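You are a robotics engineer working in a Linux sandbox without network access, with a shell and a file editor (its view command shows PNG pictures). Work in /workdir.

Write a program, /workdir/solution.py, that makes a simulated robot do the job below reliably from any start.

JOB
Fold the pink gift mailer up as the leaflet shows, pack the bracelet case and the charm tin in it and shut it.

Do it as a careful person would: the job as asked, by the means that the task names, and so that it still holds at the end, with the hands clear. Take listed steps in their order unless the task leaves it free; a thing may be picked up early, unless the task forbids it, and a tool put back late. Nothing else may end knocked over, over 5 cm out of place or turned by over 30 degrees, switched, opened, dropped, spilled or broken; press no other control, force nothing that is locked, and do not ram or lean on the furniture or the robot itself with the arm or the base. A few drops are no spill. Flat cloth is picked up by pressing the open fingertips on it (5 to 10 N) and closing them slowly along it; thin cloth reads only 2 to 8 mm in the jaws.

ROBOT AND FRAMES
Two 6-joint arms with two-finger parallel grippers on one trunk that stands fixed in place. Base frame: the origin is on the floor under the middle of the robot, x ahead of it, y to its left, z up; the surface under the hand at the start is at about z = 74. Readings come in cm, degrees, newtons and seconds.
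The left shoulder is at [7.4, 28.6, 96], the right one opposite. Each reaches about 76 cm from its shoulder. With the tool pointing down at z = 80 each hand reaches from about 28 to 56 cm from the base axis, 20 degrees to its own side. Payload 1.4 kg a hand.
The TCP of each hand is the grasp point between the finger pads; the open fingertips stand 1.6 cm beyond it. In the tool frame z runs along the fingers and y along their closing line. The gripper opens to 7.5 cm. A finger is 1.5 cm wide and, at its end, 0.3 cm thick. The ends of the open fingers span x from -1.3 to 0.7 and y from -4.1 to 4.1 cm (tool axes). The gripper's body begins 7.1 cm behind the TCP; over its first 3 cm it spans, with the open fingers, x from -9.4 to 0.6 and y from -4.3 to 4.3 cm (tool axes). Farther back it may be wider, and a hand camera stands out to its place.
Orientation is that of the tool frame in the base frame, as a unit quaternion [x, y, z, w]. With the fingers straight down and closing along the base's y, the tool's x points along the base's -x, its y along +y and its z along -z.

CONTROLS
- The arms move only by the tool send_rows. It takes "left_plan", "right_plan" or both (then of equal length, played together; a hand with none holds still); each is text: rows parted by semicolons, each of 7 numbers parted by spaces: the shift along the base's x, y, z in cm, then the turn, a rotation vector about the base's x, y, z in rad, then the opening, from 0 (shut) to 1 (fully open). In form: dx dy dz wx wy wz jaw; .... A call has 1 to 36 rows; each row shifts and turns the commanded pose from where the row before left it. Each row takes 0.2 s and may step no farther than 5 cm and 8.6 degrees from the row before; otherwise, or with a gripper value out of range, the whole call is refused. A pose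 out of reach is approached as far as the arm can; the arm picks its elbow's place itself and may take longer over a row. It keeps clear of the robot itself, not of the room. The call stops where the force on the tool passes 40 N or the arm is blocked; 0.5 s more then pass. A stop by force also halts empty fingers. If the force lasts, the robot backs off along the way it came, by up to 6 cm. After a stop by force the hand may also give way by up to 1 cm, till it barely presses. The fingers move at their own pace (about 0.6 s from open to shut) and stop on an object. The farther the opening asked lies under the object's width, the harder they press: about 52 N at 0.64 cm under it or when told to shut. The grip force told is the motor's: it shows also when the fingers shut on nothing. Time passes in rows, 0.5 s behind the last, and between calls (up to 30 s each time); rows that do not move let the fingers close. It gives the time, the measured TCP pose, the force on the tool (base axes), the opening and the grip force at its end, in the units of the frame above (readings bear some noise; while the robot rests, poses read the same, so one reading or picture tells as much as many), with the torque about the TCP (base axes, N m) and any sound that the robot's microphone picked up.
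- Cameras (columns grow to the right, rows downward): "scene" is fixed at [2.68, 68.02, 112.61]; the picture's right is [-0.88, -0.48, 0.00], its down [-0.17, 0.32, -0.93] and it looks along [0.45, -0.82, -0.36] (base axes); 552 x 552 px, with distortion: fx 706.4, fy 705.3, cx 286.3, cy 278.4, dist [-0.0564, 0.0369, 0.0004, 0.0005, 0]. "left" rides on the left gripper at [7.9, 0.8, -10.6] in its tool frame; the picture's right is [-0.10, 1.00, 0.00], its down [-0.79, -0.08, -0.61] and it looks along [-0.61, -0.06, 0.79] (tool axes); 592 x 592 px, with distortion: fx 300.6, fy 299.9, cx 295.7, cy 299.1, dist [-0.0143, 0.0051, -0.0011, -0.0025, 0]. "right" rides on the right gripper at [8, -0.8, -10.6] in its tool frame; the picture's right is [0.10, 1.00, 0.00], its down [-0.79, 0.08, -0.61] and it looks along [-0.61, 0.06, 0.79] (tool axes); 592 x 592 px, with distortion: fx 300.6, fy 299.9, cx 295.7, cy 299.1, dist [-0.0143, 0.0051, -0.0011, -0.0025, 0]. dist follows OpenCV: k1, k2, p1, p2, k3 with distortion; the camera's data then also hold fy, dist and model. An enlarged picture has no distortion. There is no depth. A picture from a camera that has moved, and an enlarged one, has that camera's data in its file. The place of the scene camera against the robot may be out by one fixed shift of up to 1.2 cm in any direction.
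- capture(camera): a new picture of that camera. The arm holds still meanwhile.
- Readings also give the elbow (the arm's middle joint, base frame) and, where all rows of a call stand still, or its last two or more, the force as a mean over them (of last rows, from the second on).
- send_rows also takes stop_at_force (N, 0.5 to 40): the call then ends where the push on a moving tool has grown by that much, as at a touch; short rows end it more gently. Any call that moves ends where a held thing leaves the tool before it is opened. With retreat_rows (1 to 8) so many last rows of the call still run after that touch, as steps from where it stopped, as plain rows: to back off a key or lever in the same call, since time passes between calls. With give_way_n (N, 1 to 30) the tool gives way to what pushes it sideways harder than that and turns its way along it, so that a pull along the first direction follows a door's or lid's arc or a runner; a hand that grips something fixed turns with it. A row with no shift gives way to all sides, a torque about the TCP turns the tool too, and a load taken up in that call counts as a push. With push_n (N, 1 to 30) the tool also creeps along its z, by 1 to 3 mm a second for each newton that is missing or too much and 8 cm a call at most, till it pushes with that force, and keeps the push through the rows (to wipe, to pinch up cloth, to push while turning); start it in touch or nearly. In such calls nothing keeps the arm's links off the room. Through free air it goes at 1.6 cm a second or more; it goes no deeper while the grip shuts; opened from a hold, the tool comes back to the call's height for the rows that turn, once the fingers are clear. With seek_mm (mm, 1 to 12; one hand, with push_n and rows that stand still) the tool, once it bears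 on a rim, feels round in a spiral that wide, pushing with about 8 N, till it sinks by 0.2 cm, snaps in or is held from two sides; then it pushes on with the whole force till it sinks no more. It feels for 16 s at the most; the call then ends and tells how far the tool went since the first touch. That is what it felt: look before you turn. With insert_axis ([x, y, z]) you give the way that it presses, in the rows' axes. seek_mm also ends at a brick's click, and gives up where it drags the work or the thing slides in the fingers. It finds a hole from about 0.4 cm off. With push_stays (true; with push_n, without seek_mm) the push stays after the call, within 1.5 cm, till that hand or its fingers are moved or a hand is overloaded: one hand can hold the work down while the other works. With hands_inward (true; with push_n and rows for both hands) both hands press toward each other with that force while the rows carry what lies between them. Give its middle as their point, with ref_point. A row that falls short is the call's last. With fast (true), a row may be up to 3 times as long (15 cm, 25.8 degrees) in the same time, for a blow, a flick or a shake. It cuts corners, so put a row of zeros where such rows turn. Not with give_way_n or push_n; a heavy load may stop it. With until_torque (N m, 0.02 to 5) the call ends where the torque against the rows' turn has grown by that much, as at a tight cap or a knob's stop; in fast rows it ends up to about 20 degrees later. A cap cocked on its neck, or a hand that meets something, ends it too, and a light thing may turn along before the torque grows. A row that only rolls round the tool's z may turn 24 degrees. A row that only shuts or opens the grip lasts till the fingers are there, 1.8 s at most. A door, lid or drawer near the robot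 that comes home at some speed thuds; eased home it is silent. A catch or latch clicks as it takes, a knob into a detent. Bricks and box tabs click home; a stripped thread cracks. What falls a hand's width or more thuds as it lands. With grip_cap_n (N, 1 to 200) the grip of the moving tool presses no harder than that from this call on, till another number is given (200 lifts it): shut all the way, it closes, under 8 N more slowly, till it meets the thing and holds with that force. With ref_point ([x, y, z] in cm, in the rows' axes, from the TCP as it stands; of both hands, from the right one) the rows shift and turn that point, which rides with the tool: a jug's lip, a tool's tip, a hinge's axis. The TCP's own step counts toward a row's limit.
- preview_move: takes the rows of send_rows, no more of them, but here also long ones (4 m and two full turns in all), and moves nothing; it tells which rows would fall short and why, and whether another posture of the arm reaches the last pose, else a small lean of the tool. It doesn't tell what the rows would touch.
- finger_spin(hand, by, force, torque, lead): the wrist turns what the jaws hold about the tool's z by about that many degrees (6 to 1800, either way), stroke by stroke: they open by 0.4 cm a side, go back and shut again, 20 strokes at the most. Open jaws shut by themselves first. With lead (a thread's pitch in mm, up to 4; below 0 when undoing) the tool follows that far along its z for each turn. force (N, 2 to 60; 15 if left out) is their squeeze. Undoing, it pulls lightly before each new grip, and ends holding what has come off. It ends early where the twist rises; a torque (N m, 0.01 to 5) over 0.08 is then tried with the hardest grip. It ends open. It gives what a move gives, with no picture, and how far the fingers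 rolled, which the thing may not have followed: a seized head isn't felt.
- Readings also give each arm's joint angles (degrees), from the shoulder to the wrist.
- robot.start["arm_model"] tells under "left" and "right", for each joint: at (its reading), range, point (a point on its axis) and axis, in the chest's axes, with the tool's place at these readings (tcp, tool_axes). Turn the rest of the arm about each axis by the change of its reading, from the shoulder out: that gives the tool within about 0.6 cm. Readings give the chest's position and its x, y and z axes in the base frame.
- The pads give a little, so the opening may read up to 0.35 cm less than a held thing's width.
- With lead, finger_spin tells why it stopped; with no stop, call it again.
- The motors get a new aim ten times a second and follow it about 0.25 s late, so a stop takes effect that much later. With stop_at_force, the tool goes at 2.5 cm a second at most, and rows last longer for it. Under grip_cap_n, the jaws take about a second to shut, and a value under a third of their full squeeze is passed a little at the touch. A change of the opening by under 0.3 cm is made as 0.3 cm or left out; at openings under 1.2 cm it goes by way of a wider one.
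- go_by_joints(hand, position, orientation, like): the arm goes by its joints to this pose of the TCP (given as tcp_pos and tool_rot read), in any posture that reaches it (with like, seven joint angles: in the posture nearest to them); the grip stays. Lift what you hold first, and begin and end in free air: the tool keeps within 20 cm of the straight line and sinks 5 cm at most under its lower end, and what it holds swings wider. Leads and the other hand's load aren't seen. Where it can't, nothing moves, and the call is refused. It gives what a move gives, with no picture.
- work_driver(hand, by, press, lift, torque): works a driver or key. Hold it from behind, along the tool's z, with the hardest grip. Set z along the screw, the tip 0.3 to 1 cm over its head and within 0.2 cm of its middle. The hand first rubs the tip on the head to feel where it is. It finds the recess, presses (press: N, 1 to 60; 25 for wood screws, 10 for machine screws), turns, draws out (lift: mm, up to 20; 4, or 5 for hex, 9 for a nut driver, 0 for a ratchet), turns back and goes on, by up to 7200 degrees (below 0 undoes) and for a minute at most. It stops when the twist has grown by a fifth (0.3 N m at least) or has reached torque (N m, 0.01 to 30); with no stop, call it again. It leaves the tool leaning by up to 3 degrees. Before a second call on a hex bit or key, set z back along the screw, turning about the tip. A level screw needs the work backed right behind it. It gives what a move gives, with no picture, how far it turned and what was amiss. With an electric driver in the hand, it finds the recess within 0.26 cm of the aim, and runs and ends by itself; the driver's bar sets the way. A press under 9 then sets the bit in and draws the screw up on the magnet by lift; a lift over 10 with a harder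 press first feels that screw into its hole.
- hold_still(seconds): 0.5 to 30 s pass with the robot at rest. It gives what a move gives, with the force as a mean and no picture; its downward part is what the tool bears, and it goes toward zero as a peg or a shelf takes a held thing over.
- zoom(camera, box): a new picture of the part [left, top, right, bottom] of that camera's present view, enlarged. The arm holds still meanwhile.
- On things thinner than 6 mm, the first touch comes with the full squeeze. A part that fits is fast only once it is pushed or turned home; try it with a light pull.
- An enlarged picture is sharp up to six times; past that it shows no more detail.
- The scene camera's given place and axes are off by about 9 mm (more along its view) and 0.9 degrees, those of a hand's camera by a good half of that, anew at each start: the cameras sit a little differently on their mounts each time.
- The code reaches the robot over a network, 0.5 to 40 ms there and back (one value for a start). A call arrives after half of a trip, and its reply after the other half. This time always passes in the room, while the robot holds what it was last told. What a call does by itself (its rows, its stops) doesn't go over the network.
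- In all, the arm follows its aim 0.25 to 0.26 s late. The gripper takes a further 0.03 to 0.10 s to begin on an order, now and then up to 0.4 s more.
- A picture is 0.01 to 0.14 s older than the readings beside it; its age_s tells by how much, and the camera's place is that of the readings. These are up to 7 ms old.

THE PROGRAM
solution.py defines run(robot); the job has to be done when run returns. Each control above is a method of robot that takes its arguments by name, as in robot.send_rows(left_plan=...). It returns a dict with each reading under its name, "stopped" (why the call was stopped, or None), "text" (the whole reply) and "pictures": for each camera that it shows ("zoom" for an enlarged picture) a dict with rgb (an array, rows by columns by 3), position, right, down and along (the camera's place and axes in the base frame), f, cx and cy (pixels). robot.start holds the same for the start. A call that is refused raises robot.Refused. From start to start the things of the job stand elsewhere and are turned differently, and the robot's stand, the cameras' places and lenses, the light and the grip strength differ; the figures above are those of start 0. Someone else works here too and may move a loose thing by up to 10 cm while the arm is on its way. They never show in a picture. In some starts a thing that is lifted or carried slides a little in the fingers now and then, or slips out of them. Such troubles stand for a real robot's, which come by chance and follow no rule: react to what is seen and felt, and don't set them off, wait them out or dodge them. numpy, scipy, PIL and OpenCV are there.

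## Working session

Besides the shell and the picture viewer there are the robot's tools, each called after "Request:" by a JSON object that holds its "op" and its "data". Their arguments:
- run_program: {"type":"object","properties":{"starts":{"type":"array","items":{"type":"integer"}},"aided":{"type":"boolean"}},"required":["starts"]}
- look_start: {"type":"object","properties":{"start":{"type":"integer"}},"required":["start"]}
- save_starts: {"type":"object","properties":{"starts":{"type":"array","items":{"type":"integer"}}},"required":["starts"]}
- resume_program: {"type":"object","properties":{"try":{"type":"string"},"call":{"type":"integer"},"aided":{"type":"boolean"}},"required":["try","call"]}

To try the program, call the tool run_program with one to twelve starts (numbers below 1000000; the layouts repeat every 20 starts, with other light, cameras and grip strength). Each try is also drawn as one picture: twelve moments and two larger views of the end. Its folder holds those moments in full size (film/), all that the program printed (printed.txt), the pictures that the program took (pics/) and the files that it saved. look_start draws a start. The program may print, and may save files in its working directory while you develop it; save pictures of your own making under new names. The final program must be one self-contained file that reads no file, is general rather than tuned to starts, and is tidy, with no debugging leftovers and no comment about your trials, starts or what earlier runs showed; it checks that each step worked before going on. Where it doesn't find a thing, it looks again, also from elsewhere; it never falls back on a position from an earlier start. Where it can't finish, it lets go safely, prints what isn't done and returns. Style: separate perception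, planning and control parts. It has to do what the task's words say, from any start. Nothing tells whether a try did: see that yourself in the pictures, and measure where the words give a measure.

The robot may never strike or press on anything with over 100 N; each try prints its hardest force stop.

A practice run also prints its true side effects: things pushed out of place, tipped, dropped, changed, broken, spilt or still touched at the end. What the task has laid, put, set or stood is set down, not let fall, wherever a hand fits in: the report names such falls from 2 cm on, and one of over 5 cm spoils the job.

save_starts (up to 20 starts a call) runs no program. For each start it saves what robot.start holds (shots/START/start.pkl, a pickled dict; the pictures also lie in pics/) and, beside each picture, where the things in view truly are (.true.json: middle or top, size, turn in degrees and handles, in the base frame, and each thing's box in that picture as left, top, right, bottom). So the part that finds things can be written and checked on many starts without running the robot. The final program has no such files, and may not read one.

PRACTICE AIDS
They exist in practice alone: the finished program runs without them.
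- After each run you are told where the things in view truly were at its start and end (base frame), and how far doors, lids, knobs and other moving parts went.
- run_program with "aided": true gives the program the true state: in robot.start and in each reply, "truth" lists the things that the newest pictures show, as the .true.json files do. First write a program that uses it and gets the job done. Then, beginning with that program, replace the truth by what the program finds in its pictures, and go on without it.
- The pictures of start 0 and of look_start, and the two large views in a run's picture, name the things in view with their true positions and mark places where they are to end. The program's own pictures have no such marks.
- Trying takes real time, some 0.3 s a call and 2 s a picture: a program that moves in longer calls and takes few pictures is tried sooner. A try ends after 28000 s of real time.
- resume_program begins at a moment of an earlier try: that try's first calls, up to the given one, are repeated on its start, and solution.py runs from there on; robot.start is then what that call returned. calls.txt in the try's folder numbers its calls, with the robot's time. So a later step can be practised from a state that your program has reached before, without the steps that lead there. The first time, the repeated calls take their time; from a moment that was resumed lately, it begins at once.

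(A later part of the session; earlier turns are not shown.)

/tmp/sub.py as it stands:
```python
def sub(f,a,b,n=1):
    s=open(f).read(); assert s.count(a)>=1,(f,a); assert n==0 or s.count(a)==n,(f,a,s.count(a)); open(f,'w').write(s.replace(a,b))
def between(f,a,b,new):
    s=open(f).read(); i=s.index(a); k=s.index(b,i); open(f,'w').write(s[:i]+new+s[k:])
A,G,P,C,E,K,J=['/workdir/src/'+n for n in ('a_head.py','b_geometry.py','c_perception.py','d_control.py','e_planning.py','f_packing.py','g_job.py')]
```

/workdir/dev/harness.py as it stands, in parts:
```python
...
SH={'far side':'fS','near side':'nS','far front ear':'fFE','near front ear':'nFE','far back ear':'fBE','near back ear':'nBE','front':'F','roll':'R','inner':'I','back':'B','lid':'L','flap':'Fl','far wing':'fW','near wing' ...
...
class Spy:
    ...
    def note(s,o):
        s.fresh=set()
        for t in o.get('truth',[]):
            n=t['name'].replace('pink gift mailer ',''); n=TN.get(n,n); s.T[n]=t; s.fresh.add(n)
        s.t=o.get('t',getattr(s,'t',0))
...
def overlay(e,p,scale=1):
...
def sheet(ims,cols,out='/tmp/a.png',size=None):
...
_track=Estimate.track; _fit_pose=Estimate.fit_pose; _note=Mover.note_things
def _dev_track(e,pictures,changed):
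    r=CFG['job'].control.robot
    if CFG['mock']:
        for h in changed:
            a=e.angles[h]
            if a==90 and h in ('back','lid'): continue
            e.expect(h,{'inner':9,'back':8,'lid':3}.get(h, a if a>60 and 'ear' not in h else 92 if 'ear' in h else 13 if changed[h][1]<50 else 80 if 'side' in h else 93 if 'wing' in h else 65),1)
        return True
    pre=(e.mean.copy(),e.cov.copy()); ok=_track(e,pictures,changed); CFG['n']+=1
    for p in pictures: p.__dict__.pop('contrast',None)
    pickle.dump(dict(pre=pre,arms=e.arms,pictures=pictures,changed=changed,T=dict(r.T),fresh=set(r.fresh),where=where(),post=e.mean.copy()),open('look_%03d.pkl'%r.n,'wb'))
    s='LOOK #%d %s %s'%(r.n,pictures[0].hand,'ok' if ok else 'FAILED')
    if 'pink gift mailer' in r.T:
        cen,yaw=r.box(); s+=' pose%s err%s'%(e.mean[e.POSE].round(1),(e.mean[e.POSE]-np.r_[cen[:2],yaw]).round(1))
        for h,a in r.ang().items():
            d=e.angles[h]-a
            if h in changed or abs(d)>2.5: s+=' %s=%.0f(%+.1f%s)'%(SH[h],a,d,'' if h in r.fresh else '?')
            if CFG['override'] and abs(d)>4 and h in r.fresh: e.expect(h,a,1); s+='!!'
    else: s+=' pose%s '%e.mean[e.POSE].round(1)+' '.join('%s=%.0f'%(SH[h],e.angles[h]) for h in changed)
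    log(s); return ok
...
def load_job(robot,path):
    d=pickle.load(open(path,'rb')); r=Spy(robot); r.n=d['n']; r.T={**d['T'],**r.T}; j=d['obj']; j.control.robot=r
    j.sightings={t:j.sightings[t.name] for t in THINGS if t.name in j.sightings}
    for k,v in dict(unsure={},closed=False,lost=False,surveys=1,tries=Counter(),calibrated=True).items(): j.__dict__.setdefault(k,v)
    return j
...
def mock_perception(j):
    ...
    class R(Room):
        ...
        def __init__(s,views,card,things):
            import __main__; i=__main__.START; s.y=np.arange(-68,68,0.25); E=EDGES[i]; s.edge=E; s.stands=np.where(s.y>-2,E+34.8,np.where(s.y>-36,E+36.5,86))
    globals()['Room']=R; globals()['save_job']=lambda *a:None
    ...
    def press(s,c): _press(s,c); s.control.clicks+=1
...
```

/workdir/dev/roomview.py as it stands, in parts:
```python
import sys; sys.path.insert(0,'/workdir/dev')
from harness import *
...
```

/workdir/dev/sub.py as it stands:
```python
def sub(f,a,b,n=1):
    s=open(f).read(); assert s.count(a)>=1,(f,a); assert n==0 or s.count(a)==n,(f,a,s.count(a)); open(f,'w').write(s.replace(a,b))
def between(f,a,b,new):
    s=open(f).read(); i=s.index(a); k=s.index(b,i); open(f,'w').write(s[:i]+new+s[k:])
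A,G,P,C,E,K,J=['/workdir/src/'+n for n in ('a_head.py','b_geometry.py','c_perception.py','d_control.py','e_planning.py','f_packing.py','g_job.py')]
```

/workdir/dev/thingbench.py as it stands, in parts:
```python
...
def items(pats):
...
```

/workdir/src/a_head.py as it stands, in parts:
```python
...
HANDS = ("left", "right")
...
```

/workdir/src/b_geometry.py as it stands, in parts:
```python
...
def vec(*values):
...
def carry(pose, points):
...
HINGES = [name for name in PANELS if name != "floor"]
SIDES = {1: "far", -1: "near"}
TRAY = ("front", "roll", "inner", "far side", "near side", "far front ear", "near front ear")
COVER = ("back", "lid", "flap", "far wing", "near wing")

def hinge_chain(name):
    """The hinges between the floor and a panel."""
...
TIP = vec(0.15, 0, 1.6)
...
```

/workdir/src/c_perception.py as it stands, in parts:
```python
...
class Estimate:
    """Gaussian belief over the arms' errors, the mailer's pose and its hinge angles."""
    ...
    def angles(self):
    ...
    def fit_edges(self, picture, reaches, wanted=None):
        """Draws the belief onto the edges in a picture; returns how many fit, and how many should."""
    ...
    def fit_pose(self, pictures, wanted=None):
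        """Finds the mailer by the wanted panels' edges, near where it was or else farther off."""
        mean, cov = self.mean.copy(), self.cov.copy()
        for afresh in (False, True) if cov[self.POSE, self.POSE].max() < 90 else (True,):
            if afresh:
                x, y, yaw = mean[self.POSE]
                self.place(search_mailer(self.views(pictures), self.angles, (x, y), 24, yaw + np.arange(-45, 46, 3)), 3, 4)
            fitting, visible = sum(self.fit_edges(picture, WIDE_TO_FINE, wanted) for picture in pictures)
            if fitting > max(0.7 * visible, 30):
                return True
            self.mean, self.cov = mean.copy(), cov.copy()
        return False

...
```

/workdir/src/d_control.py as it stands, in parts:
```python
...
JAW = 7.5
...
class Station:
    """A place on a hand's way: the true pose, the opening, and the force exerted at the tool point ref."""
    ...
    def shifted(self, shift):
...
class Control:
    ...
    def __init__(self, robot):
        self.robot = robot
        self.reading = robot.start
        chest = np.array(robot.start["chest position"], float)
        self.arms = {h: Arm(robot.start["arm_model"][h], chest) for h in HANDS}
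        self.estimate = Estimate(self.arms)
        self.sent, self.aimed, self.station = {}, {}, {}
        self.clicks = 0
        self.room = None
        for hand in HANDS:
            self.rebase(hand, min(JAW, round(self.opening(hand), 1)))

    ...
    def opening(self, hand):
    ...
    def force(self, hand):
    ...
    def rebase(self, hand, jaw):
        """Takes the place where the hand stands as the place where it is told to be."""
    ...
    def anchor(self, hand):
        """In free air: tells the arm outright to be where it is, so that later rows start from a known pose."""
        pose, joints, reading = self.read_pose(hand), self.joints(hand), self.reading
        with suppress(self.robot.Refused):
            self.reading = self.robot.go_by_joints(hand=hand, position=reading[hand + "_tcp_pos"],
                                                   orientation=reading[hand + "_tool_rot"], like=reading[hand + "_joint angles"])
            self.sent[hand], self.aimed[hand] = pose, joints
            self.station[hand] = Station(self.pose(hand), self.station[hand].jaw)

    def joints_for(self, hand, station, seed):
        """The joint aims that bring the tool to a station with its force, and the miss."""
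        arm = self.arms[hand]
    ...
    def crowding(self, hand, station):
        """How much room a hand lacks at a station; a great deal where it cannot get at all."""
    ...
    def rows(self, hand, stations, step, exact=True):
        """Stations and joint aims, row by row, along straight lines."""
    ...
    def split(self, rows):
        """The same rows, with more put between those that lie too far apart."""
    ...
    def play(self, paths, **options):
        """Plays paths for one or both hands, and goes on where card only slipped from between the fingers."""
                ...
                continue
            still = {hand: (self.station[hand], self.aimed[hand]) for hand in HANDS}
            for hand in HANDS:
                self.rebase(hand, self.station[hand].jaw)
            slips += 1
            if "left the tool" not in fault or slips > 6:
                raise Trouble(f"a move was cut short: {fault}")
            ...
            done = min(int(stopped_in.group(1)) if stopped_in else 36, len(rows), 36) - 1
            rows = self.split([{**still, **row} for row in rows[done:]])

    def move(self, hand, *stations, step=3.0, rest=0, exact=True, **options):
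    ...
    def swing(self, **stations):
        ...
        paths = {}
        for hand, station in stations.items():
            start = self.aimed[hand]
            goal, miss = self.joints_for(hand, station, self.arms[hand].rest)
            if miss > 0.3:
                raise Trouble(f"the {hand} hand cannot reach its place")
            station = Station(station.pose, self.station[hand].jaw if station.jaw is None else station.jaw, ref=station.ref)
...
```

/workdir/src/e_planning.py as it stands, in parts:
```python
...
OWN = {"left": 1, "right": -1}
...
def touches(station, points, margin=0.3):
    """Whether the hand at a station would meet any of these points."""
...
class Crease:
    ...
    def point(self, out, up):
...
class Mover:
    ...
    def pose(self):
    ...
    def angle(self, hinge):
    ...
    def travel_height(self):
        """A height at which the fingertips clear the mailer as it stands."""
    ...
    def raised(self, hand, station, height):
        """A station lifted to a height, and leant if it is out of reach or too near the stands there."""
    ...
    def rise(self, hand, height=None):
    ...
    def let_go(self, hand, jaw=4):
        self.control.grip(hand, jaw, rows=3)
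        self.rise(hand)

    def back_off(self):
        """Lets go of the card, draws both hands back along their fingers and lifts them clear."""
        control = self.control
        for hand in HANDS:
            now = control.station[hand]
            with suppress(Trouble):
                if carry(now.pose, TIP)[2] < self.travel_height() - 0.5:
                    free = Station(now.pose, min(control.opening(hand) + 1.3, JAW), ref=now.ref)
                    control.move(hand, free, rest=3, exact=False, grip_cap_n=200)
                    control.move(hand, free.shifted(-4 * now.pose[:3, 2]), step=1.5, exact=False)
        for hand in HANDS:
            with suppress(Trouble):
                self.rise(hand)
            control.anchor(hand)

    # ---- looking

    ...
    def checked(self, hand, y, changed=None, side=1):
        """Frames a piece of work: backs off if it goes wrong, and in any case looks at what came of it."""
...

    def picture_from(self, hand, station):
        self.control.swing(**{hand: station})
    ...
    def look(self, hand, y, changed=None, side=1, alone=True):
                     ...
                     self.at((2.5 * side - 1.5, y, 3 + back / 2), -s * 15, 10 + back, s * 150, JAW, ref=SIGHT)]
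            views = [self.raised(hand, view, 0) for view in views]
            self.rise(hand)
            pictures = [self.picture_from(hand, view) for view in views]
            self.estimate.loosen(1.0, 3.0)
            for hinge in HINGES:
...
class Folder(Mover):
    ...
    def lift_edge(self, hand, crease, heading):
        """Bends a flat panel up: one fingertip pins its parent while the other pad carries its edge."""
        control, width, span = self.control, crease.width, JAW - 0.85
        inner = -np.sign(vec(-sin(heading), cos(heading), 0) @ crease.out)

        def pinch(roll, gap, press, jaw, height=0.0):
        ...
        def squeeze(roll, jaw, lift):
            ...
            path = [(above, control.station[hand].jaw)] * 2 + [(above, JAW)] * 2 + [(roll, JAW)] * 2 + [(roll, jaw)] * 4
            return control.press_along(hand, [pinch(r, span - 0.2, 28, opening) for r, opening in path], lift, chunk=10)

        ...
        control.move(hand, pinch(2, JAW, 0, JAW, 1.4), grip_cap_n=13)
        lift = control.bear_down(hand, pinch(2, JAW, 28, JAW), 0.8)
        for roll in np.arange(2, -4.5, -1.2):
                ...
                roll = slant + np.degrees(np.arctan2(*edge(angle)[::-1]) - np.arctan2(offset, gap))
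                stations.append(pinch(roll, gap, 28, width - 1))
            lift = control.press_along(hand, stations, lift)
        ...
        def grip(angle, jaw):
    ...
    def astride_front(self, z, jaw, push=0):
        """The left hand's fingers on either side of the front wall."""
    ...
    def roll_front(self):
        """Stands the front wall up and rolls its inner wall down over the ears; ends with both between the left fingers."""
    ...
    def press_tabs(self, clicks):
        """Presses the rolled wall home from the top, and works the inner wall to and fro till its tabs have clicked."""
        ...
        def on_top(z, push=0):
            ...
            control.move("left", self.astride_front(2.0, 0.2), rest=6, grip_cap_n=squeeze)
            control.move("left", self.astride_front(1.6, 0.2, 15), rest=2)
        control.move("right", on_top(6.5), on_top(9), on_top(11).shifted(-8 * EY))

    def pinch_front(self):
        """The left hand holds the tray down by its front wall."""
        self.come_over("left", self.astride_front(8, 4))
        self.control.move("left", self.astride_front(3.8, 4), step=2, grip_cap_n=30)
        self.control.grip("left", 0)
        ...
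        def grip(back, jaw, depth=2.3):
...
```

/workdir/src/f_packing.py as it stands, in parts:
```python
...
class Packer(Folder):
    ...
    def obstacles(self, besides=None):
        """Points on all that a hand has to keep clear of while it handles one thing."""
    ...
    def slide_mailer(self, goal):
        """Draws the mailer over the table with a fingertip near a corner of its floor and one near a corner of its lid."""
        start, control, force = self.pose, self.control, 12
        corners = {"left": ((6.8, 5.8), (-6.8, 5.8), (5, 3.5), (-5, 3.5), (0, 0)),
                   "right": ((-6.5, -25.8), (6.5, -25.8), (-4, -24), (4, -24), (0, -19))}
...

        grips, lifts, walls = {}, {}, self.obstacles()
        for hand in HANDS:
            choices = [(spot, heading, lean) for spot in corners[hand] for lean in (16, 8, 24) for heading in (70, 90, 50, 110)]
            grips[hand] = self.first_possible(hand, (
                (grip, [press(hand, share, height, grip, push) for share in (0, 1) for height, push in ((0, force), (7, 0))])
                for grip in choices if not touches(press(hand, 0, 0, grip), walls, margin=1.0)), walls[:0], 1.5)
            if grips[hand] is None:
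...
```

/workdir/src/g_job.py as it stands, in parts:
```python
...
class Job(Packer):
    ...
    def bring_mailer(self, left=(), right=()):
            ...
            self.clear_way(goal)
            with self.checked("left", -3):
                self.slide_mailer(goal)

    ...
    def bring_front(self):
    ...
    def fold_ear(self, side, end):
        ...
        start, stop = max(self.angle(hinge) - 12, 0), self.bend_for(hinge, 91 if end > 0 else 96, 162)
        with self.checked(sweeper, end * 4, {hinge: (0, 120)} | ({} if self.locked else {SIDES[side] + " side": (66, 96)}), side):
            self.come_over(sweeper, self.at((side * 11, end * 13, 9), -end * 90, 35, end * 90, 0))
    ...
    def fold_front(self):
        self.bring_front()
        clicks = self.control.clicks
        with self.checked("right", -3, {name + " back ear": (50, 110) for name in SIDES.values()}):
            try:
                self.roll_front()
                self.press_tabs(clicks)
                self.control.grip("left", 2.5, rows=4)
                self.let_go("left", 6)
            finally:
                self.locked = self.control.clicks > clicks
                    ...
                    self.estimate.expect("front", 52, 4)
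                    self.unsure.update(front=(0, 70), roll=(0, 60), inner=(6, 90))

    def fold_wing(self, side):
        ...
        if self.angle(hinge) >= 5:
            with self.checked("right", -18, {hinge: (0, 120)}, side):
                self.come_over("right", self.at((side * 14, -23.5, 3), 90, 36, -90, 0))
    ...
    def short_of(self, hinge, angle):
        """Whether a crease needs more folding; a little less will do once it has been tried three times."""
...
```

```bash
cd /workdir; awk '/STEP #795/,/DONE/' runs/063_start4/log.txt | grep -v "picture_from\|park" | cut -c1-190 | sed 's/lag\[[^]]*\]//g'; awk '/STEP #675/,/STEP #694/' runs/063_start11/log.txt | grep "fFE" | cut -c1-200;  awk '/STEP #694/,/#764/' runs/063_start11/log.txt | grep "fFE" | cut -c1-200; python3 dev/relook.py -v runs/063_start12/look_530.pkl runs/063_start12/look_555.pkl
```

```text
STEP #795 shut the lid  t=1361 [39.9  7.1 -2.9]
  #796 come_over:107  l[-0.1 7.7 8.6]  F[8. -2. -2.] w3.98 g0 | 
  #797 pinch_front:417  l[0.2 7.7 4. ]  F[-1. -0. 2.] w3.98 g0 | 
  #798 pinch_front:418  l[0.5 7.6 3.8]  F[1. -1. 2.] w0.90 g33 box 40.8 7.0 74.1 y-4 t0 | I=98
  #799 pinch_front:419  l[0.5 7.6 3.7]  F[1. -1. 6.] w0.90 g33 | 
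  #800 come_over:107  r[-0.1 -30.9 9.2]  F[-6. -0. 1.] w3.00 g0 | 
  #801 lift_lid:439  r[0.3 -29.4 3. ]  F[-1. -1. 3.] w3.00 g0 | 
  #802 lift_lid:440  r[0.5 -28.8 3.1]  F[-3. -0. 4.] w0.24 g30 | Fl=65
  #803 lift_lid:441  r[0.5 -20.6 17.6]  F[-7. -6. -3.] w0.24 g30 box 40.8 7.0 74.3 y-3 t1 | L=12 Fl=57
  #805 lift_lid:443  r[0.3 -26. 11.1]  F[4. 4. -1.] w0.24 g30 box 40.8 7.0 74.3 y-4 t1 | L=3 Fl=70
  #806 lift_lid:444  r[0.2 -26.1 11.1]  F[6. 3. -1.] w3.04 g0 box 40.8 7.0 74.2 y-4 t0 | R=82 L=-1 Fl=67
  #807 lift_lid:445  r[0.7 -25.7 16.1]  F[2. 1. -2.] w3.04 g0 | 
LOOK #811 right ok pose[40.   7.5 -3.2] err[-0.8  0.5  0.8] R=81(+5.4) I=99(-6.0) B=-0(+10.8?) L=-1(-0.4?) Fl=67(+0.7)
  #812 come_over:107  r[0.1 -34.5 11.7]  F[-2. -0. 2.] | B=11
  #813 raise_back:467  r[-0.1 -34.3 3.6]  F[-1. 0. 2.] | 
  #814 raise_back:468  r[0. -31.5 1.8]  F[0. -1. 3.] | 
  #815 raise_back:469  r[0.1 -30.9 1.4]  F[-1. 0. 3.] | 
  #816 raise_back:470  r[-0.2 -27. 0.9]  F[6. -2. -3.] | 
  #817 raise_back:471  r[-0.2 -14.5 14.7]  F[-1. -0. 2.] | B=60 L=9
  #818 raise_back:475  r[-0.1 -12. 10.6]  F[1. -1. 3.] | B=65 L=8
  #819 raise_back:475  r[-0. -10.7 5.6]  F[-1. -3. 4.] | B=64 L=2
  #820 raise_back:475  r[-0. -8.7 5.6]  F[-5. -5. 6.] | B=82 L=0
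  #821 raise_back:476  r[-0. -8. 5.6]  F[-6. -6. 6.] | B=89
  #822 close_lid:500  r[-0.1 -6.2 13.6]  F[-6. -6. 1.] | B=90 L=11 Fl=66
  #823 close_lid:501  l[0.4 8.1 3.8]  F[-5. 2. 1.] w1.20 g0 box 40.8 7.3 74.1 y-4 t0 | R=80 L=10
  #824 close_lid:502  l[0.4 8.4 5.1]  F[-6. -2. 2.] w1.82 g0 box 40.9 7.7 74.1 y-3 t0 | L=8
  #825 close_lid:503  r[-0.3 -2.2 11.1]  F[-5. -4. 4.] | L=42
  #826 close_lid:504  r[0.1 -2.3 10.2]  F[7. 4. 0.] box 41.3 7.6 74.1 y-3 t0 | I=100 L=50
  #827 close_lid:505  r[-0.1 -2.8 8.9]  F[2. 1. 2.] | L=57
  #828 close_lid:506  r[0. -2.4 9.2]  F[-3. -3. 0.] box 41.5 7.6 74.1 y-3 t0 | L=55
  #829 close_lid:506  r[0. -2.1 9.3]  F[-5. -5. 2.] | 
  #830 close_lid:507  l[-0.1 8.9 13.3]  F[6. 2. -1.] | R=79
  #831 close_lid:508  l[0.2 5.9 10. ]  F[0. 3. 3.] | Fl=109
  #832 close_lid:509  l[0.2 5.9 8.8]  F[-1. 1. 2.] r[0.2 -1.9 9. ]  F[-5. -3. 3.] | L=60 Fl=113
  #833 close_lid:509  l[0.3 6. 7.6]  F[-1. 2. 3.] r[0.1 -1.6 8.4]  F[-6. -6. 3.] | B=89 L=67 Fl=114
  #834 close_lid:509  l[0.5 6.6 7.4]  F[-6. -0. 1.] r[0.2 -1.3 7.9]  F[-6. -4. 5.] | L=72 Fl=110
  #835 close_lid:511  l[0.8 12.3 8.6]  F[-4. -3. 1.] | B=87 L=78 Fl=95 nBE=93
  #836 close_lid:513  r[0.2 -1.4 7.1]  F[-7. -4. 3.] | L=82 nBE=92
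  #837 close_lid:513  r[0.2 -1.3 6.5]  F[-6. -4. 3.] | L=87 Fl=91 fBE=90 nBE=90
  #839 close_lid:515  r[0.1 -1.4 7.2]  F[7. 5. -2.] | L=89 Fl=90
  #840 close_lid:516  r[0.8 -6.1 15.2]  F[-0. 1. -3.] | 
LOOK #845 SHUT True B=88 L=89 Fl=90 fW=97 nW=97
DONE #845 t=1458
  #722 slide_mailer:140  l[9.3 8.5 0.3] lag[-0.2 0.1 -0.2] F[-7. -2. 13.] r[-1.1 -20.7 0.7] lag[0.7 0.3 0.1] F[-2. -2. 2.] box 34.3 8.7 74.1 y0 t0 | fS=82 fFE=79
  #723 slide_mailer:140  l[10.6 9.8 0.3] lag[0.1 0.1 -0.3] F[-8. -3. 11.] r[0.4 -19.1 0.6] lag[1. 0.7 0.3] F[-4. -4. 8.] box 35.2 9.7 74.1 y0 t0 | fS=80 fFE=67
LOOK #732 left ok pose[35.2 10.1 -0.1] err[-0.1  0.3 -0.1] fFE=67(+20.2)
LOOK #764 left ok pose[36.5 11.5  0.2] err[-0.2  0.4  0.2] fFE=67(+20.2)
063_start12/look_530.pkl ok 0.6s err[-1.8 -0.   0.6] R=82(+4.2) fW=94(+13.6)
063_start12/look_555.pkl ok 0.4s err[-1.9  0.2  0.7] R=82(+4.3) fW=94(+14.7) nW=16(-9.1)
```

View /tmp/a.png

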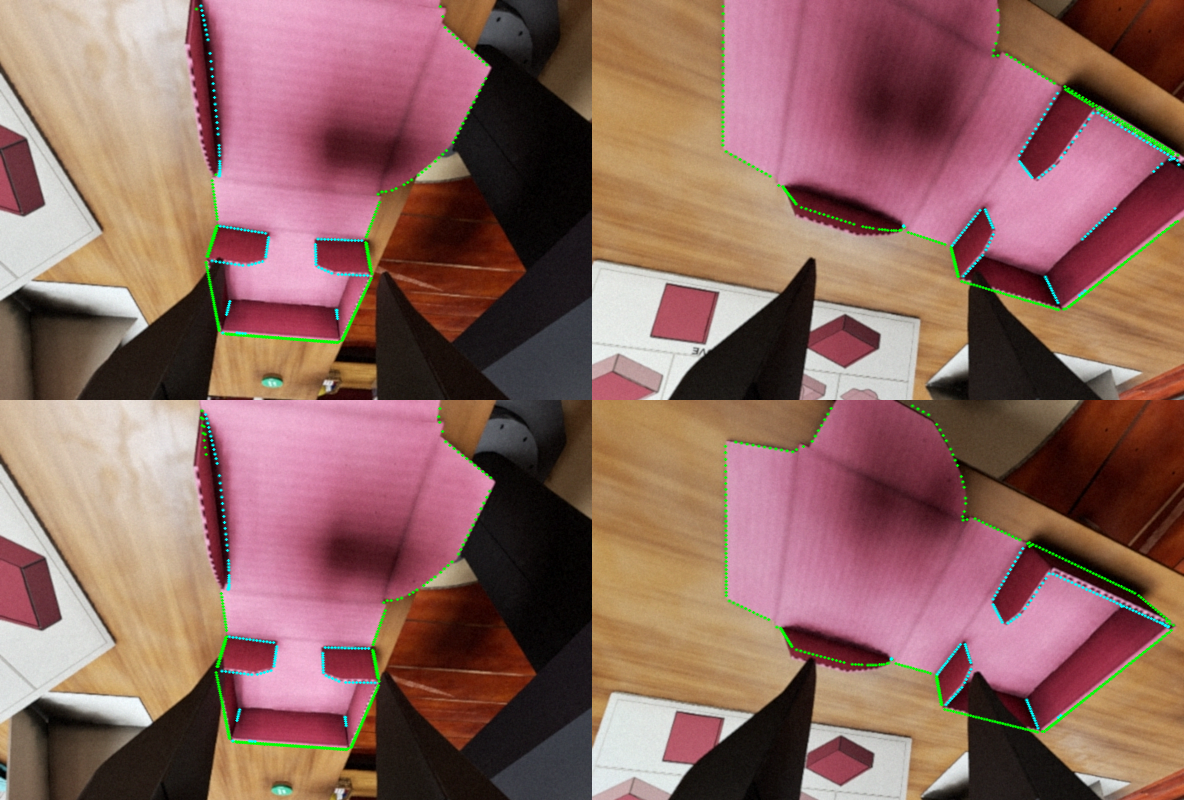

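```bash
cd /workdir; cat > /tmp/ed.py <<'EOF'
import sys; sys.path.insert(0,'/workdir/dev')
from sub import *
# drift after stops
sub(C,"""        self.clicks = 0
""","""        self.clicks = self.overloads = 0
        self.adrift = set()
""")
sub(C,"""            self.station[hand] = Station(self.pose(hand), self.station[hand].jaw)

    def joints_for""","""            self.station[hand] = Station(self.pose(hand), self.station[hand].jaw)
            self.adrift.discard(hand)

    def joints_for""")
sub(C,"""            still = {hand: (self.station[hand], self.aimed[hand]) for hand in HANDS}
            for hand in HANDS:
                self.rebase(hand, self.station[hand].jaw)
            slips += 1
""","""            for hand in HANDS:
                self.rebase(hand, self.station[hand].jaw)
            self.adrift.update(HANDS)
            self.overloads += "force" in fault
            slips += 1
""")
sub(C,"""            rows = self.split([{**still, **row} for row in rows[done:]])""","""            rows = self.split(rows[done:])""")
sub(C,"""        for hand, station in stations.items():
            start = self.aimed[hand]
""","""        for hand, station in stations.items():
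            if hand in self.adrift:
                self.anchor(hand)
            start = self.aimed[hand]
""")
between(E,"    def back_off(self):","    # ---- looking",'''    def back_off(self):
        """Hand by hand, lets go of the card, draws back along the fingers and lifts them clear."""
        control = self.control
        for hand in HANDS:
            now = control.station[hand]
            with suppress(Trouble):
                if carry(now.pose, TIP)[2] < self.travel_height() - 0.5:
                    free = Station(now.pose, JAW * (control.opening(hand) > 0.12), ref=now.ref)
                    control.move(hand, free, rest=4, exact=False, grip_cap_n=200)
                    control.move(hand, free.shifted(-4 * now.pose[:3, 2]), step=1.5, exact=False)
            with suppress(Trouble):
                self.rise(hand)

''')
# look from within reach
sub(E,"""            views = [self.raised(hand, view, 0) for view in views]
            self.rise(hand)
            pictures = [self.picture_from(hand, view) for view in views]
""","""            self.rise(hand)
            pictures = [self.picture_from(hand, self.within_reach(hand, view)) for view in views]
""")
sub(E,"""    def picture_from(self""",'''    def within_reach(self, hand, view):
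        """A view, moved toward the middle of the hand's range for as far as it must be."""
        way = vec(36, OWN[hand] * 10, view.point[2] + 3) - view.point
        for share in np.linspace(0, 1, 9):
            moved = self.raised(hand, view.shifted(share * way), 0)
            if self.control.crowding(hand, moved) < 0.5:
                break
        return moved

    def standing(self, *hinges):
        """Where to look for those of some folded creases that may have been brushed."""
        return {hinge: (self.angle(hinge) - 32, min(self.angle(hinge) + 10, 102)) for hinge in hinges
                if self.angle(hinge) > 45 and not (self.locked and hinge in TRAY)}

    def picture_from(self''')
sub(E,"""pinch(r, span - 0.2, 28, opening)""","""pinch(r, span - 0.2, force, opening)""")
sub(E,"""pinch(2, JAW, 28, JAW), 0.8)""","""pinch(2, JAW, force, JAW), 0.8)""")
sub(E,"""pinch(roll, gap, 28, width - 1)""","""pinch(roll, gap, force, width - 1)""")
sub(E,"""        control, width, span = self.control, crease.width, JAW - 0.85
""","""        control, width, span, force = self.control, crease.width, JAW - 0.85, max(26 - 2 * self.control.overloads, 22)
""")
sub(E,"""            control.move("left", self.astride_front(1.6, 0.2, 15), rest=2)
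""","""            control.move("left", self.astride_front(1.6, 0.2, 15), rest=2)
        while control.clicks > clicks and control.force("right")[2] < 27 and push < 42:
            push += 3
            control.move("right", on_top(6.2, push), step=0.5, rest=2)
""")
sub(E,"""self.astride_front(3.8, 4), step=2, grip_cap_n=30)""","""self.astride_front(3.8, 4), step=2, grip_cap_n=20)""")
sub(G,"""COVER = (""","""EARS = [name for name in HINGES if name.endswith("ear")]
COVER = (""")
sub(J,"""            with self.checked("left", -3):
                self.slide_mailer(goal)""","""            with self.checked("left", -3, self.standing(*EARS)):
                self.slide_mailer(goal)""")
sub(J,"""        with self.checked(sweeper, end * 4, {hinge: (0, 120)} | ({} if self.locked else {SIDES[side] + " side": (66, 96)}), side):""",
"""        brushed = self.standing(*[name for name in HINGES if SIDES[side] + " side" in hinge_chain(name)])
        with self.checked(sweeper, end * 4, brushed | {hinge: (0, 104)}, side):""")
sub(J,"{hinge: (0, 120)}, side):","{hinge: (0, 102)}, side):")
sub(J,"""        self.bring_front()
        clicks""","""        self.bring_front()
        if any(self.short_of(name + " front ear", 76) for name in SIDES.values()):
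            return
        clicks""")
sub(J,"""            try:
                self.roll_front()
                self.press_tabs(clicks)
                self.control.grip("left", 2.5, rows=4)
                self.let_go("left", 6)""","""            try:
                self.roll_front()
                self.press_tabs(clicks)
                self.control.grip("left", 2.5, rows=4)
                self.let_go("left", JAW)""")
sub(J,"""self.unsure.update(front=(0, 70), roll=(0, 60), inner=(6, 90))""","""self.unsure.update(self.standing(*EARS), front=(0, 70), roll=(0, 60), inner=(6, 90))""")
sub(K,"""(-5, 3.5), (0, 0)),""","""(-5, 3.5), (4, 1), (-4, 1), (0, 0)),""")
sub(K,"""                for grip in choices if not touches(press(hand, 0, 0, grip), walls, margin=1.0)), walls[:0], 1.5)""",
"""                for grip in choices if not any(touches(press(hand, share, 0, grip), walls, margin=1.0) for share in (0, slip))),
                walls[:0], 1.5)""")
sub(K,"""        grips, lifts, walls = {}, {}, self.obstacles()
""","""        grips, lifts, walls = {}, {}, self.obstacles()
        slip = min(2 / (np.linalg.norm(goal[:2] - start[:2]) + 0.1), 0.5)
""")
sub('/workdir/dev/harness.py',"""    for k,v in dict(unsure={}""","""    for k,v in dict(overloads=0,adrift=set()).items(): j.control.__dict__.setdefault(k,v)
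    for k,v in dict(unsure={}""")
sub('/workdir/dev/harness.py',"""            if a==90 and h in ('back','lid'): continue""","""            if a==90 and h in ('back','lid') or changed[h][0]>30 and a>60: continue""")
EOF
python3 /tmp/ed.py; NL=4 dev/allmock.sh 3 11 19 17; ls runs/06[0-3]*/look_*.pkl runs/05[89]*/look_*.pkl | wc -l
```

```text
== 3: [31.2 3.2 10. ][29. 6. 0.][40. 6. 0.][37. 6. 0.][31. 6. 0.][37. 6. 0.][31. 6. 0.][39. 6. 0.] DONE #725 t=1046 n=17
== 11: [ 32.3 -1.7 -12. ][28. 6. 0.][40. 6. 0.][36. 6. 0.][31. 6. 0.][37. 6. 0.][31. 6. 0.][39. 6. 0.] DONE #727 t=1056 n=16
CLOSE call 242 ['right'] hands 3.4 body 13.1 table 4.3 stand 5.8 fold_ear:106 > sweep_ear:358
== 19: [47.6 19.2 14. ][41. 12. 0.][41. 6. 0.] DONE #622 t=894 n=16
== 17: [ 33.8 0.1 -29. ][34. 6. 0.][40. 6. 0.][36. 6. 0.][39. 6. 0.] DONE #658 t=942 n=16
407
```

```bash
cd /workdir; cat > dev/regress.py <<'EOF'
"""Replay saved looks: python3 dev/regress.py files; prints hinge errors over 4 degrees."""
import os; os.environ['OMP_NUM_THREADS']=os.environ['OPENBLAS_NUM_THREADS']='1'
import sys; sys.path.insert(0,'/workdir/dev')
from harness import *
import harness, multiprocessing as mp
cv2.setNumThreads(1)
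def one(f):
    d=pickle.load(open(f,'rb')); T=d['T']
    if 'pink gift mailer' not in T or 'back' in d['changed'] and d['changed']['back'][1]>50: return f,None,[]
    e=Estimate(d['arms']); e.mean,e.cov=d['pre'][0].copy(),d['pre'][1].copy(); ch={h:(a,min(b,104 if 'ear' in h else 102)) for h,(a,b) in d['changed'].items()}
    locked=e.angles['front']>80
    if os.environ.get('EARS') and d['pictures'][0].hand=='left' and not d['changed']:
        for h in EARS:
            if e.angles[h]>45 and not (locked and h in TRAY): ch[h]=(e.angles[h]-32,min(e.angles[h]+10,102))
    ok=harness._track(e,d['pictures'],ch)
    return f,ok,[(h,T[h]['now'],e.angles[h]-T[h]['now']) for h in ch if h in T and h in d['fresh']]
if __name__=='__main__':
    R=mp.Pool(2).map(one,sys.argv[1:],4); E={}
    for f,ok,errs in R:
        bad=[(SH[h],round(a),round(x,1)) for h,a,x in errs if abs(x)>4]
        if ok is False or bad: print(f[5:],'' if ok else 'FAILED',bad)
        for h,a,x in errs: E.setdefault(h.replace('far ','').replace('near ','')+(' low' if a<30 else ''),[]).append(x)
    for h,x in E.items(): print(h,len(x),np.percentile(x,[0,10,50,90,100]).round(1))
EOF
time EARS=1 python3 dev/regress.py runs/06[0-3]*/look_*.pkl runs/059*/look_*.pkl | sed 's/np.float64//g'
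```

```text
061_start13/look_158.pkl  [('I', 6, (4.3))]
061_start13/look_595.pkl  [('F', 90, (-19.2)), ('R', 73, (-44.5)), ('I', 106, (-50.2))]
062_start12/look_509.pkl  [('R', 18, (40.2)), ('I', 48, (-20.5))]
062_start12/look_678.pkl  [('nW', 16, (-8.4))]
062_start12/look_798.pkl FAILED []
062_start12/look_835.pkl FAILED []
062_start12/look_872.pkl FAILED []
062_start12/look_876.pkl  [('Fl', 64, (4.1))]
062_start24/look_651.pkl  [('nW', 17, (-4.2))]
062_start3/look_550.pkl  [('R', 0, (10.2)), ('I', 7, (81.4))]
062_start3/look_617.pkl  [('F', 89, (-19.5)), ('R', 71, (-67.5)), ('I', 103, (-37.1))]
062_start3/look_760.pkl  [('fW', 19, (4.1))]
062_start3/look_891.pkl  [('nBE', 95, (4.0))]
062_start33/look_279.pkl  [('nS', 10, (4.6))]
063_start11/look_1004.pkl  [('nBE', 90, (4.3))]
063_start11/look_622.pkl  [('nFE', 88, (5.1))]
063_start11/look_655.pkl  [('nFE', 88, (5.4))]
063_start11/look_972.pkl  [('nBE', 90, (4.3))]
063_start12/look_555.pkl  [('nW', 16, (-9.1))]
063_start23/look_459.pkl  [('nFE', 87, (5.1))]
063_start23/look_537.pkl  [('nFE', 87, (9.7))]
063_start23/look_574.pkl FAILED [('F', 84, (-32.3)), ('R', 35, (-35.4)), ('I', 89, (-79.3)), ('nBE', 74, (18.3))]
063_start23/look_578.pkl FAILED [('F', 84, (-32.2)), ('R', 35, (-35.3)), ('I', 89, (-79.1)), ('nBE', 74, (18.3))]
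063_start23/look_599.pkl  [('F', 50, (9.4)), ('R', 29, (-15.0)), ('fFE', 85, (-7.8))]
059_start1/look_310.pkl  [('nS', 12, (4.4))]
059_start13/look_714.pkl  [('nBE', 91, (4.4))]
inner low 13 [-2.1 -2.  -0.7  4.  81.4]
side low 33 [-2.  -0.7  0.3  3.5  4.6]
side 71 [-1.6 -0.7  0.3  1.   1.5]
front ear 49 [-7.8  0.   0.9  3.7  9.7]
back ear 162 [-1.3 -0.4  1.3  3.2 18.3]
wing low 23 [-9.1 -3.8  0.   2.   4.1]
wing 46 [-1.6 -0.9 -0.2  0.5  1.1]
flap low 15 [-0.6  0.2  0.8  1.4  3.6]
flap 32 [0.1 0.5 1.2 2.5 4.1]
lid low 4 [-3.  -2.2  0.   0.7  0.9]
back low 1 [0. 0. 0. 0. 0.]
front 6 [-32.3 -32.2 -19.4   6.2   9.4]
roll 4 [-67.5 -60.6 -40.  -35.3 -35.3]
inner 6 [-79.3 -79.2 -43.7 -11.8  -3.1]
roll low 3 [-15.   -9.9  10.2  34.2  40.2]
front low 1 [-0.4 -0.4 -0.4 -0.4 -0.4]
front ear low 1 [-0.7 -0.7 -0.7 -0.7 -0.7]
real	1m20.057s
user	2m32.690s
sys	0m1.061s
```

```bash
cd /workdir; grep -E "LOOK #(798|80[0-9]|83[0-9]|87[0-9])" runs/062_start12/log.txt | cut -c1-150; cat > /tmp/t.py <<'EOF'
import sys; sys.path.insert(0,'/workdir/dev')
from harness import *
import harness
ims=[]
for f in ['runs/062_start12/look_798.pkl','runs/062_start12/look_872.pkl']:
    d=pickle.load(open(f,'rb'))
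    e=Estimate(d['arms']); e.mean,e.cov=d['pre'][0].copy(),d['pre'][1].copy()
    w=~np.any([np.zeros(15,bool)]+[RIDES_ON[h] for h in d['changed']],0)
    r=[e.fit_edges(p,WIDE_TO_FINE,w) for p in d['pictures']]
    print(f[5:],d['changed'],r,{SH[h]:(round(e.angles[h]),d['T'][h]['now']) for h in HINGES if h in d['T']})
    ims+=[overlay(e,p)[:420] for p in d['pictures']]
sheet(ims,2)
EOF
python3 /tmp/t.py
```

```text
LOOK #798 right FAILED pose[40.7  9.1  1.8] err[-2.2  0.2  0.8] Fl=64(+1.4) fBE=98(+0.2?) fW=95(+0.8) nBE=96(-0.4) nW=96(-0.9)
LOOK #802 left ok pose[40.7  9.   1.5] err[-2.2  0.1  0.5] Fl=64(+3.9) fBE=98(+1.1) fW=95(+0.7?) nBE=96(+2.8) nW=96(+0.2)
LOOK #808 right ok pose[40.8  9.   1.5] err[-2.1  0.1  0.5]
LOOK #835 right FAILED pose[40.8  9.   1.5] err[-2.1  0.1  0.5] Fl=64(+1.2) fBE=98(+0.4?) fW=95(+0.5) nBE=96(+1.5) nW=96(-0.6)
LOOK #839 left ok pose[40.7  8.9  1.5] err[-2.2  0.   0.5] Fl=64(+3.0) fBE=98(+1.1) fW=95(+0.7) nBE=96(+2.5) nW=96(+0.2?)
LOOK #872 right FAILED pose[40.8  9.   1.4] err[-2.1  0.1  0.4] Fl=64(+1.1) fBE=98(+0.4?) fW=95(+0.3) nBE=96(+1.2) nW=96(-0.2)
LOOK #876 left ok pose[40.6  8.9  1.5] err[-2.3  0.   0.5] Fl=64(+4.1) fBE=98(+1.9) fW=95(-1.2) nBE=96(+2.2) nW=96(-0.4?)
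062_start12/look_798.pkl {'flap': (np.float64(35.82239158724015), np.float64(79.82239158724015)), 'far back ear': (np.float64(67.96498514331292), np.float64(111.96498514331292)), 'far wing': (np.float64(65.73336501522542), np.float64(109.73336501522542)), 'near back ear': (np.float64(65.61234164687777), np.float64(109.61234164687777)), 'near wing': (np.float64(65.30825167432997), np.float64(109.30825167432997))} [array([145., 158.]), array([123., 200.]), array([ 76., 212.]), array([130., 190.]), array([ 92., 173.]), array([73., 73.]), array([11., 45.]), array([ 0., 90.])] {'F': (90, 89.5), 'R': (86, 84.4), 'I': (92, 94.9), 'B': (0, -0.0), 'L': (0, 0.0), 'Fl': (66, 64.4), 'fS': (89, 88.9), 'fFE': (90, 89.6), 'fBE': (98, 97.8), 'fW': (96, 94.9), 'nS': (89, 88.9), 'nFE': (90, 89.6), 'nBE': (96, 96.0), 'nW': (95, 96.2)}
062_start12/look_872.pkl {'flap': (np.float64(35.468210316240715), np.float64(79.46821031624071)), 'far back ear': (np.float64(68.17575436070922), np.float64(112.17575436070922)), 'far wing': (np.float64(65.1908329131117), np.float64(109.1908329131117)), 'near back ear': (np.float64(67.24045025113267), np.float64(111.24045025113267)), 'near wing': (np.float64(66.00245408814548), np.float64(110.00245408814548))} [array([150., 165.]), array([154., 178.]), array([ 81., 134.]), array([121., 170.]), array([43., 47.]), array([ 65., 142.]), array([15., 53.]), array([ 3., 92.])] {'F': (90, 89.5), 'R': (87, 84.4), 'I': (93, 94.9), 'B': (0, -0.0), 'L': (0, 0.0), 'Fl': (65, 64.4), 'fS': (89, 88.9), 'fFE': (90, 89.6), 'fBE': (98, 97.8), 'fW': (95, 94.9), 'nS': (89, 88.9), 'nFE': (90, 89.6), 'nBE': (97, 96.0), 'nW': (96, 96.2)}
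```

View /tmp/a.png

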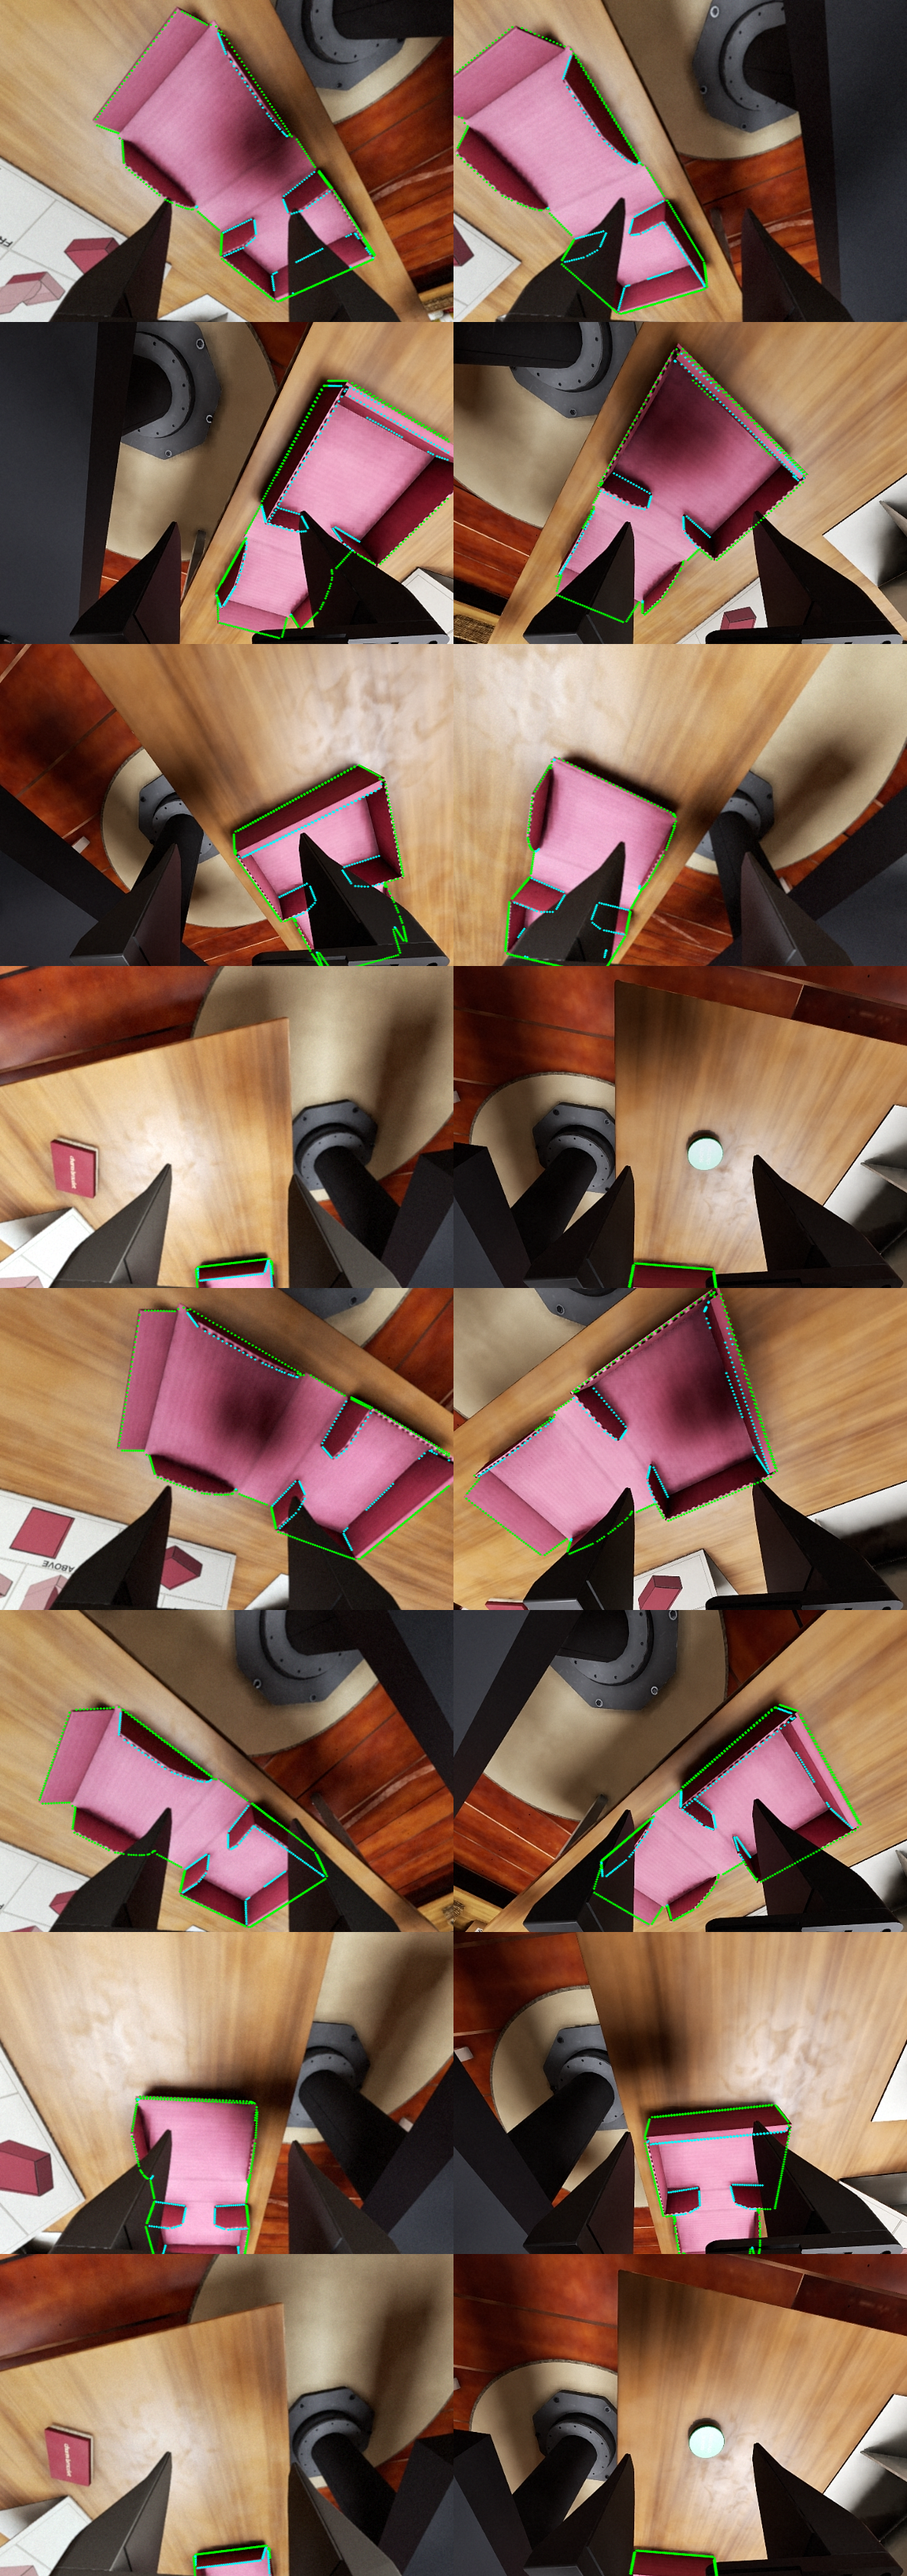

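```bash
cd /workdir; cat > /tmp/t.py <<'EOF'
import os; os.environ['OMP_NUM_THREADS']=os.environ['OPENBLAS_NUM_THREADS']='1'
import sys; sys.path.insert(0,'/workdir/dev')
from harness import *
import harness, multiprocessing as mp
cv2.setNumThreads(1)
def one(f):
    d=pickle.load(open(f,'rb')); out=[]; rng=np.random.default_rng(abs(hash(f))%1000)
    if len(d['pictures'])>2 or '063_start23/look_57' in f: return []
    w=~np.any([np.zeros(15,bool)]+[RIDES_ON[h] for h in d['changed']],0)
    for k in range(4):
        e=Estimate(d['arms']); e.mean,e.cov=d['pre'][0].copy(),d['pre'][1].copy()
        if k: a=rng.uniform(0,360); r=rng.uniform(3,10); e.mean[e.POSE]+=(r*cos(a),r*sin(a),rng.normal(0,8)*(k>1))
        r=sum(e.fit_edges(p,WIDE_TO_FINE,w) for p in d['pictures']); err=np.abs((e.mean-d['post'])[e.POSE]/(1,1,3)).max()
        out.append((f,k,r[0]/max(r[1],1),r[0],err))
    return out
R=sum(mp.Pool(2).map(one,sorted(glob.glob('runs/06[0-3]*/look_*.pkl'))[::2],4),[])
good=np.array([r[2] for r in R if r[4]<0.6]); bad=np.array([r[2] for r in R if r[4]>1.2])
print(len(good),np.percentile(good,[0,1,5,10,50]),len(bad),np.percentile(bad,[50,90,95,99,100]))
print(sorted([(round(r[2],2),int(r[3]),round(r[4],1),r[0][5:]) for r in R if r[4]>0.6],reverse=True)[:10])
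print(sorted([(round(r[2],2),int(r[3]),r[0][5:]) for r in R if r[1]==0])[:8])
EOF
python3 /tmp/t.py | sed 's/np.float64//g'
```

```text
364 [0.55 0.65 0.75 0.82 0.94] 224 [0.11 0.27 0.33 0.49 0.97]
[((0.98), 476, (0.7), '063_start4/look_069.pkl'), ((0.98), 459, (0.8), '063_start11/look_106.pkl'), ((0.98), 442, (0.7), '063_start12/look_055.pkl'), ((0.97), 446, (1.2), '062_start12/look_054.pkl'), ((0.97), 436, (0.7), '063_start12/look_055.pkl'), ((0.97), 421, (0.7), '063_start12/look_116.pkl'), ((0.97), 384, (0.7), '061_start13/look_250.pkl'), ((0.96), 422, (0.6), '062_start12/look_117.pkl'), ((0.84), 373, (0.8), '062_start12/look_117.pkl'), ((0.82), 291, (0.6), '062_start33/look_220.pkl')]
[((0.65), 213, '062_start24/look_786.pkl'), ((0.69), 233, '062_start24/look_862.pkl'), ((0.71), 163, '062_start33/look_995.pkl'), ((0.71), 228, '063_start12/look_729.pkl'), ((0.72), 185, '061_start1/look_387.pkl'), ((0.72), 368, '062_start12/look_678.pkl'), ((0.73), 161, '062_start3/look_1202.pkl'), ((0.74), 347, '062_start12/look_737.pkl')]
```

```bash
cd /workdir; cat > /tmp/ed.py <<'EOF'
import sys; sys.path.insert(0,'/workdir/dev')
from sub import *
sub(P,"if fitting > max(0.7 * visible, 30):","if fitting > max((0.52 if afresh else 0.7) * visible, 30):")
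EOF
python3 /tmp/ed.py; NL=4 dev/allmock.sh 7 9
```

```text
== 7: [35.2 -0.4 -1. ][33. 6. 0.][40. 6. 0.][35. 6. 0.][38. 6. 0.][35. 6. 0.][39. 6. 0.] DONE #718 t=1029 n=16
== 9: [38.3 -3. 18. ][33. 6. 0.][40. 6. 0.][35. 6. 0.][38. 6. 0.][35. 6. 0.][39. 6. 0.] DONE #718 t=1028 n=16
```

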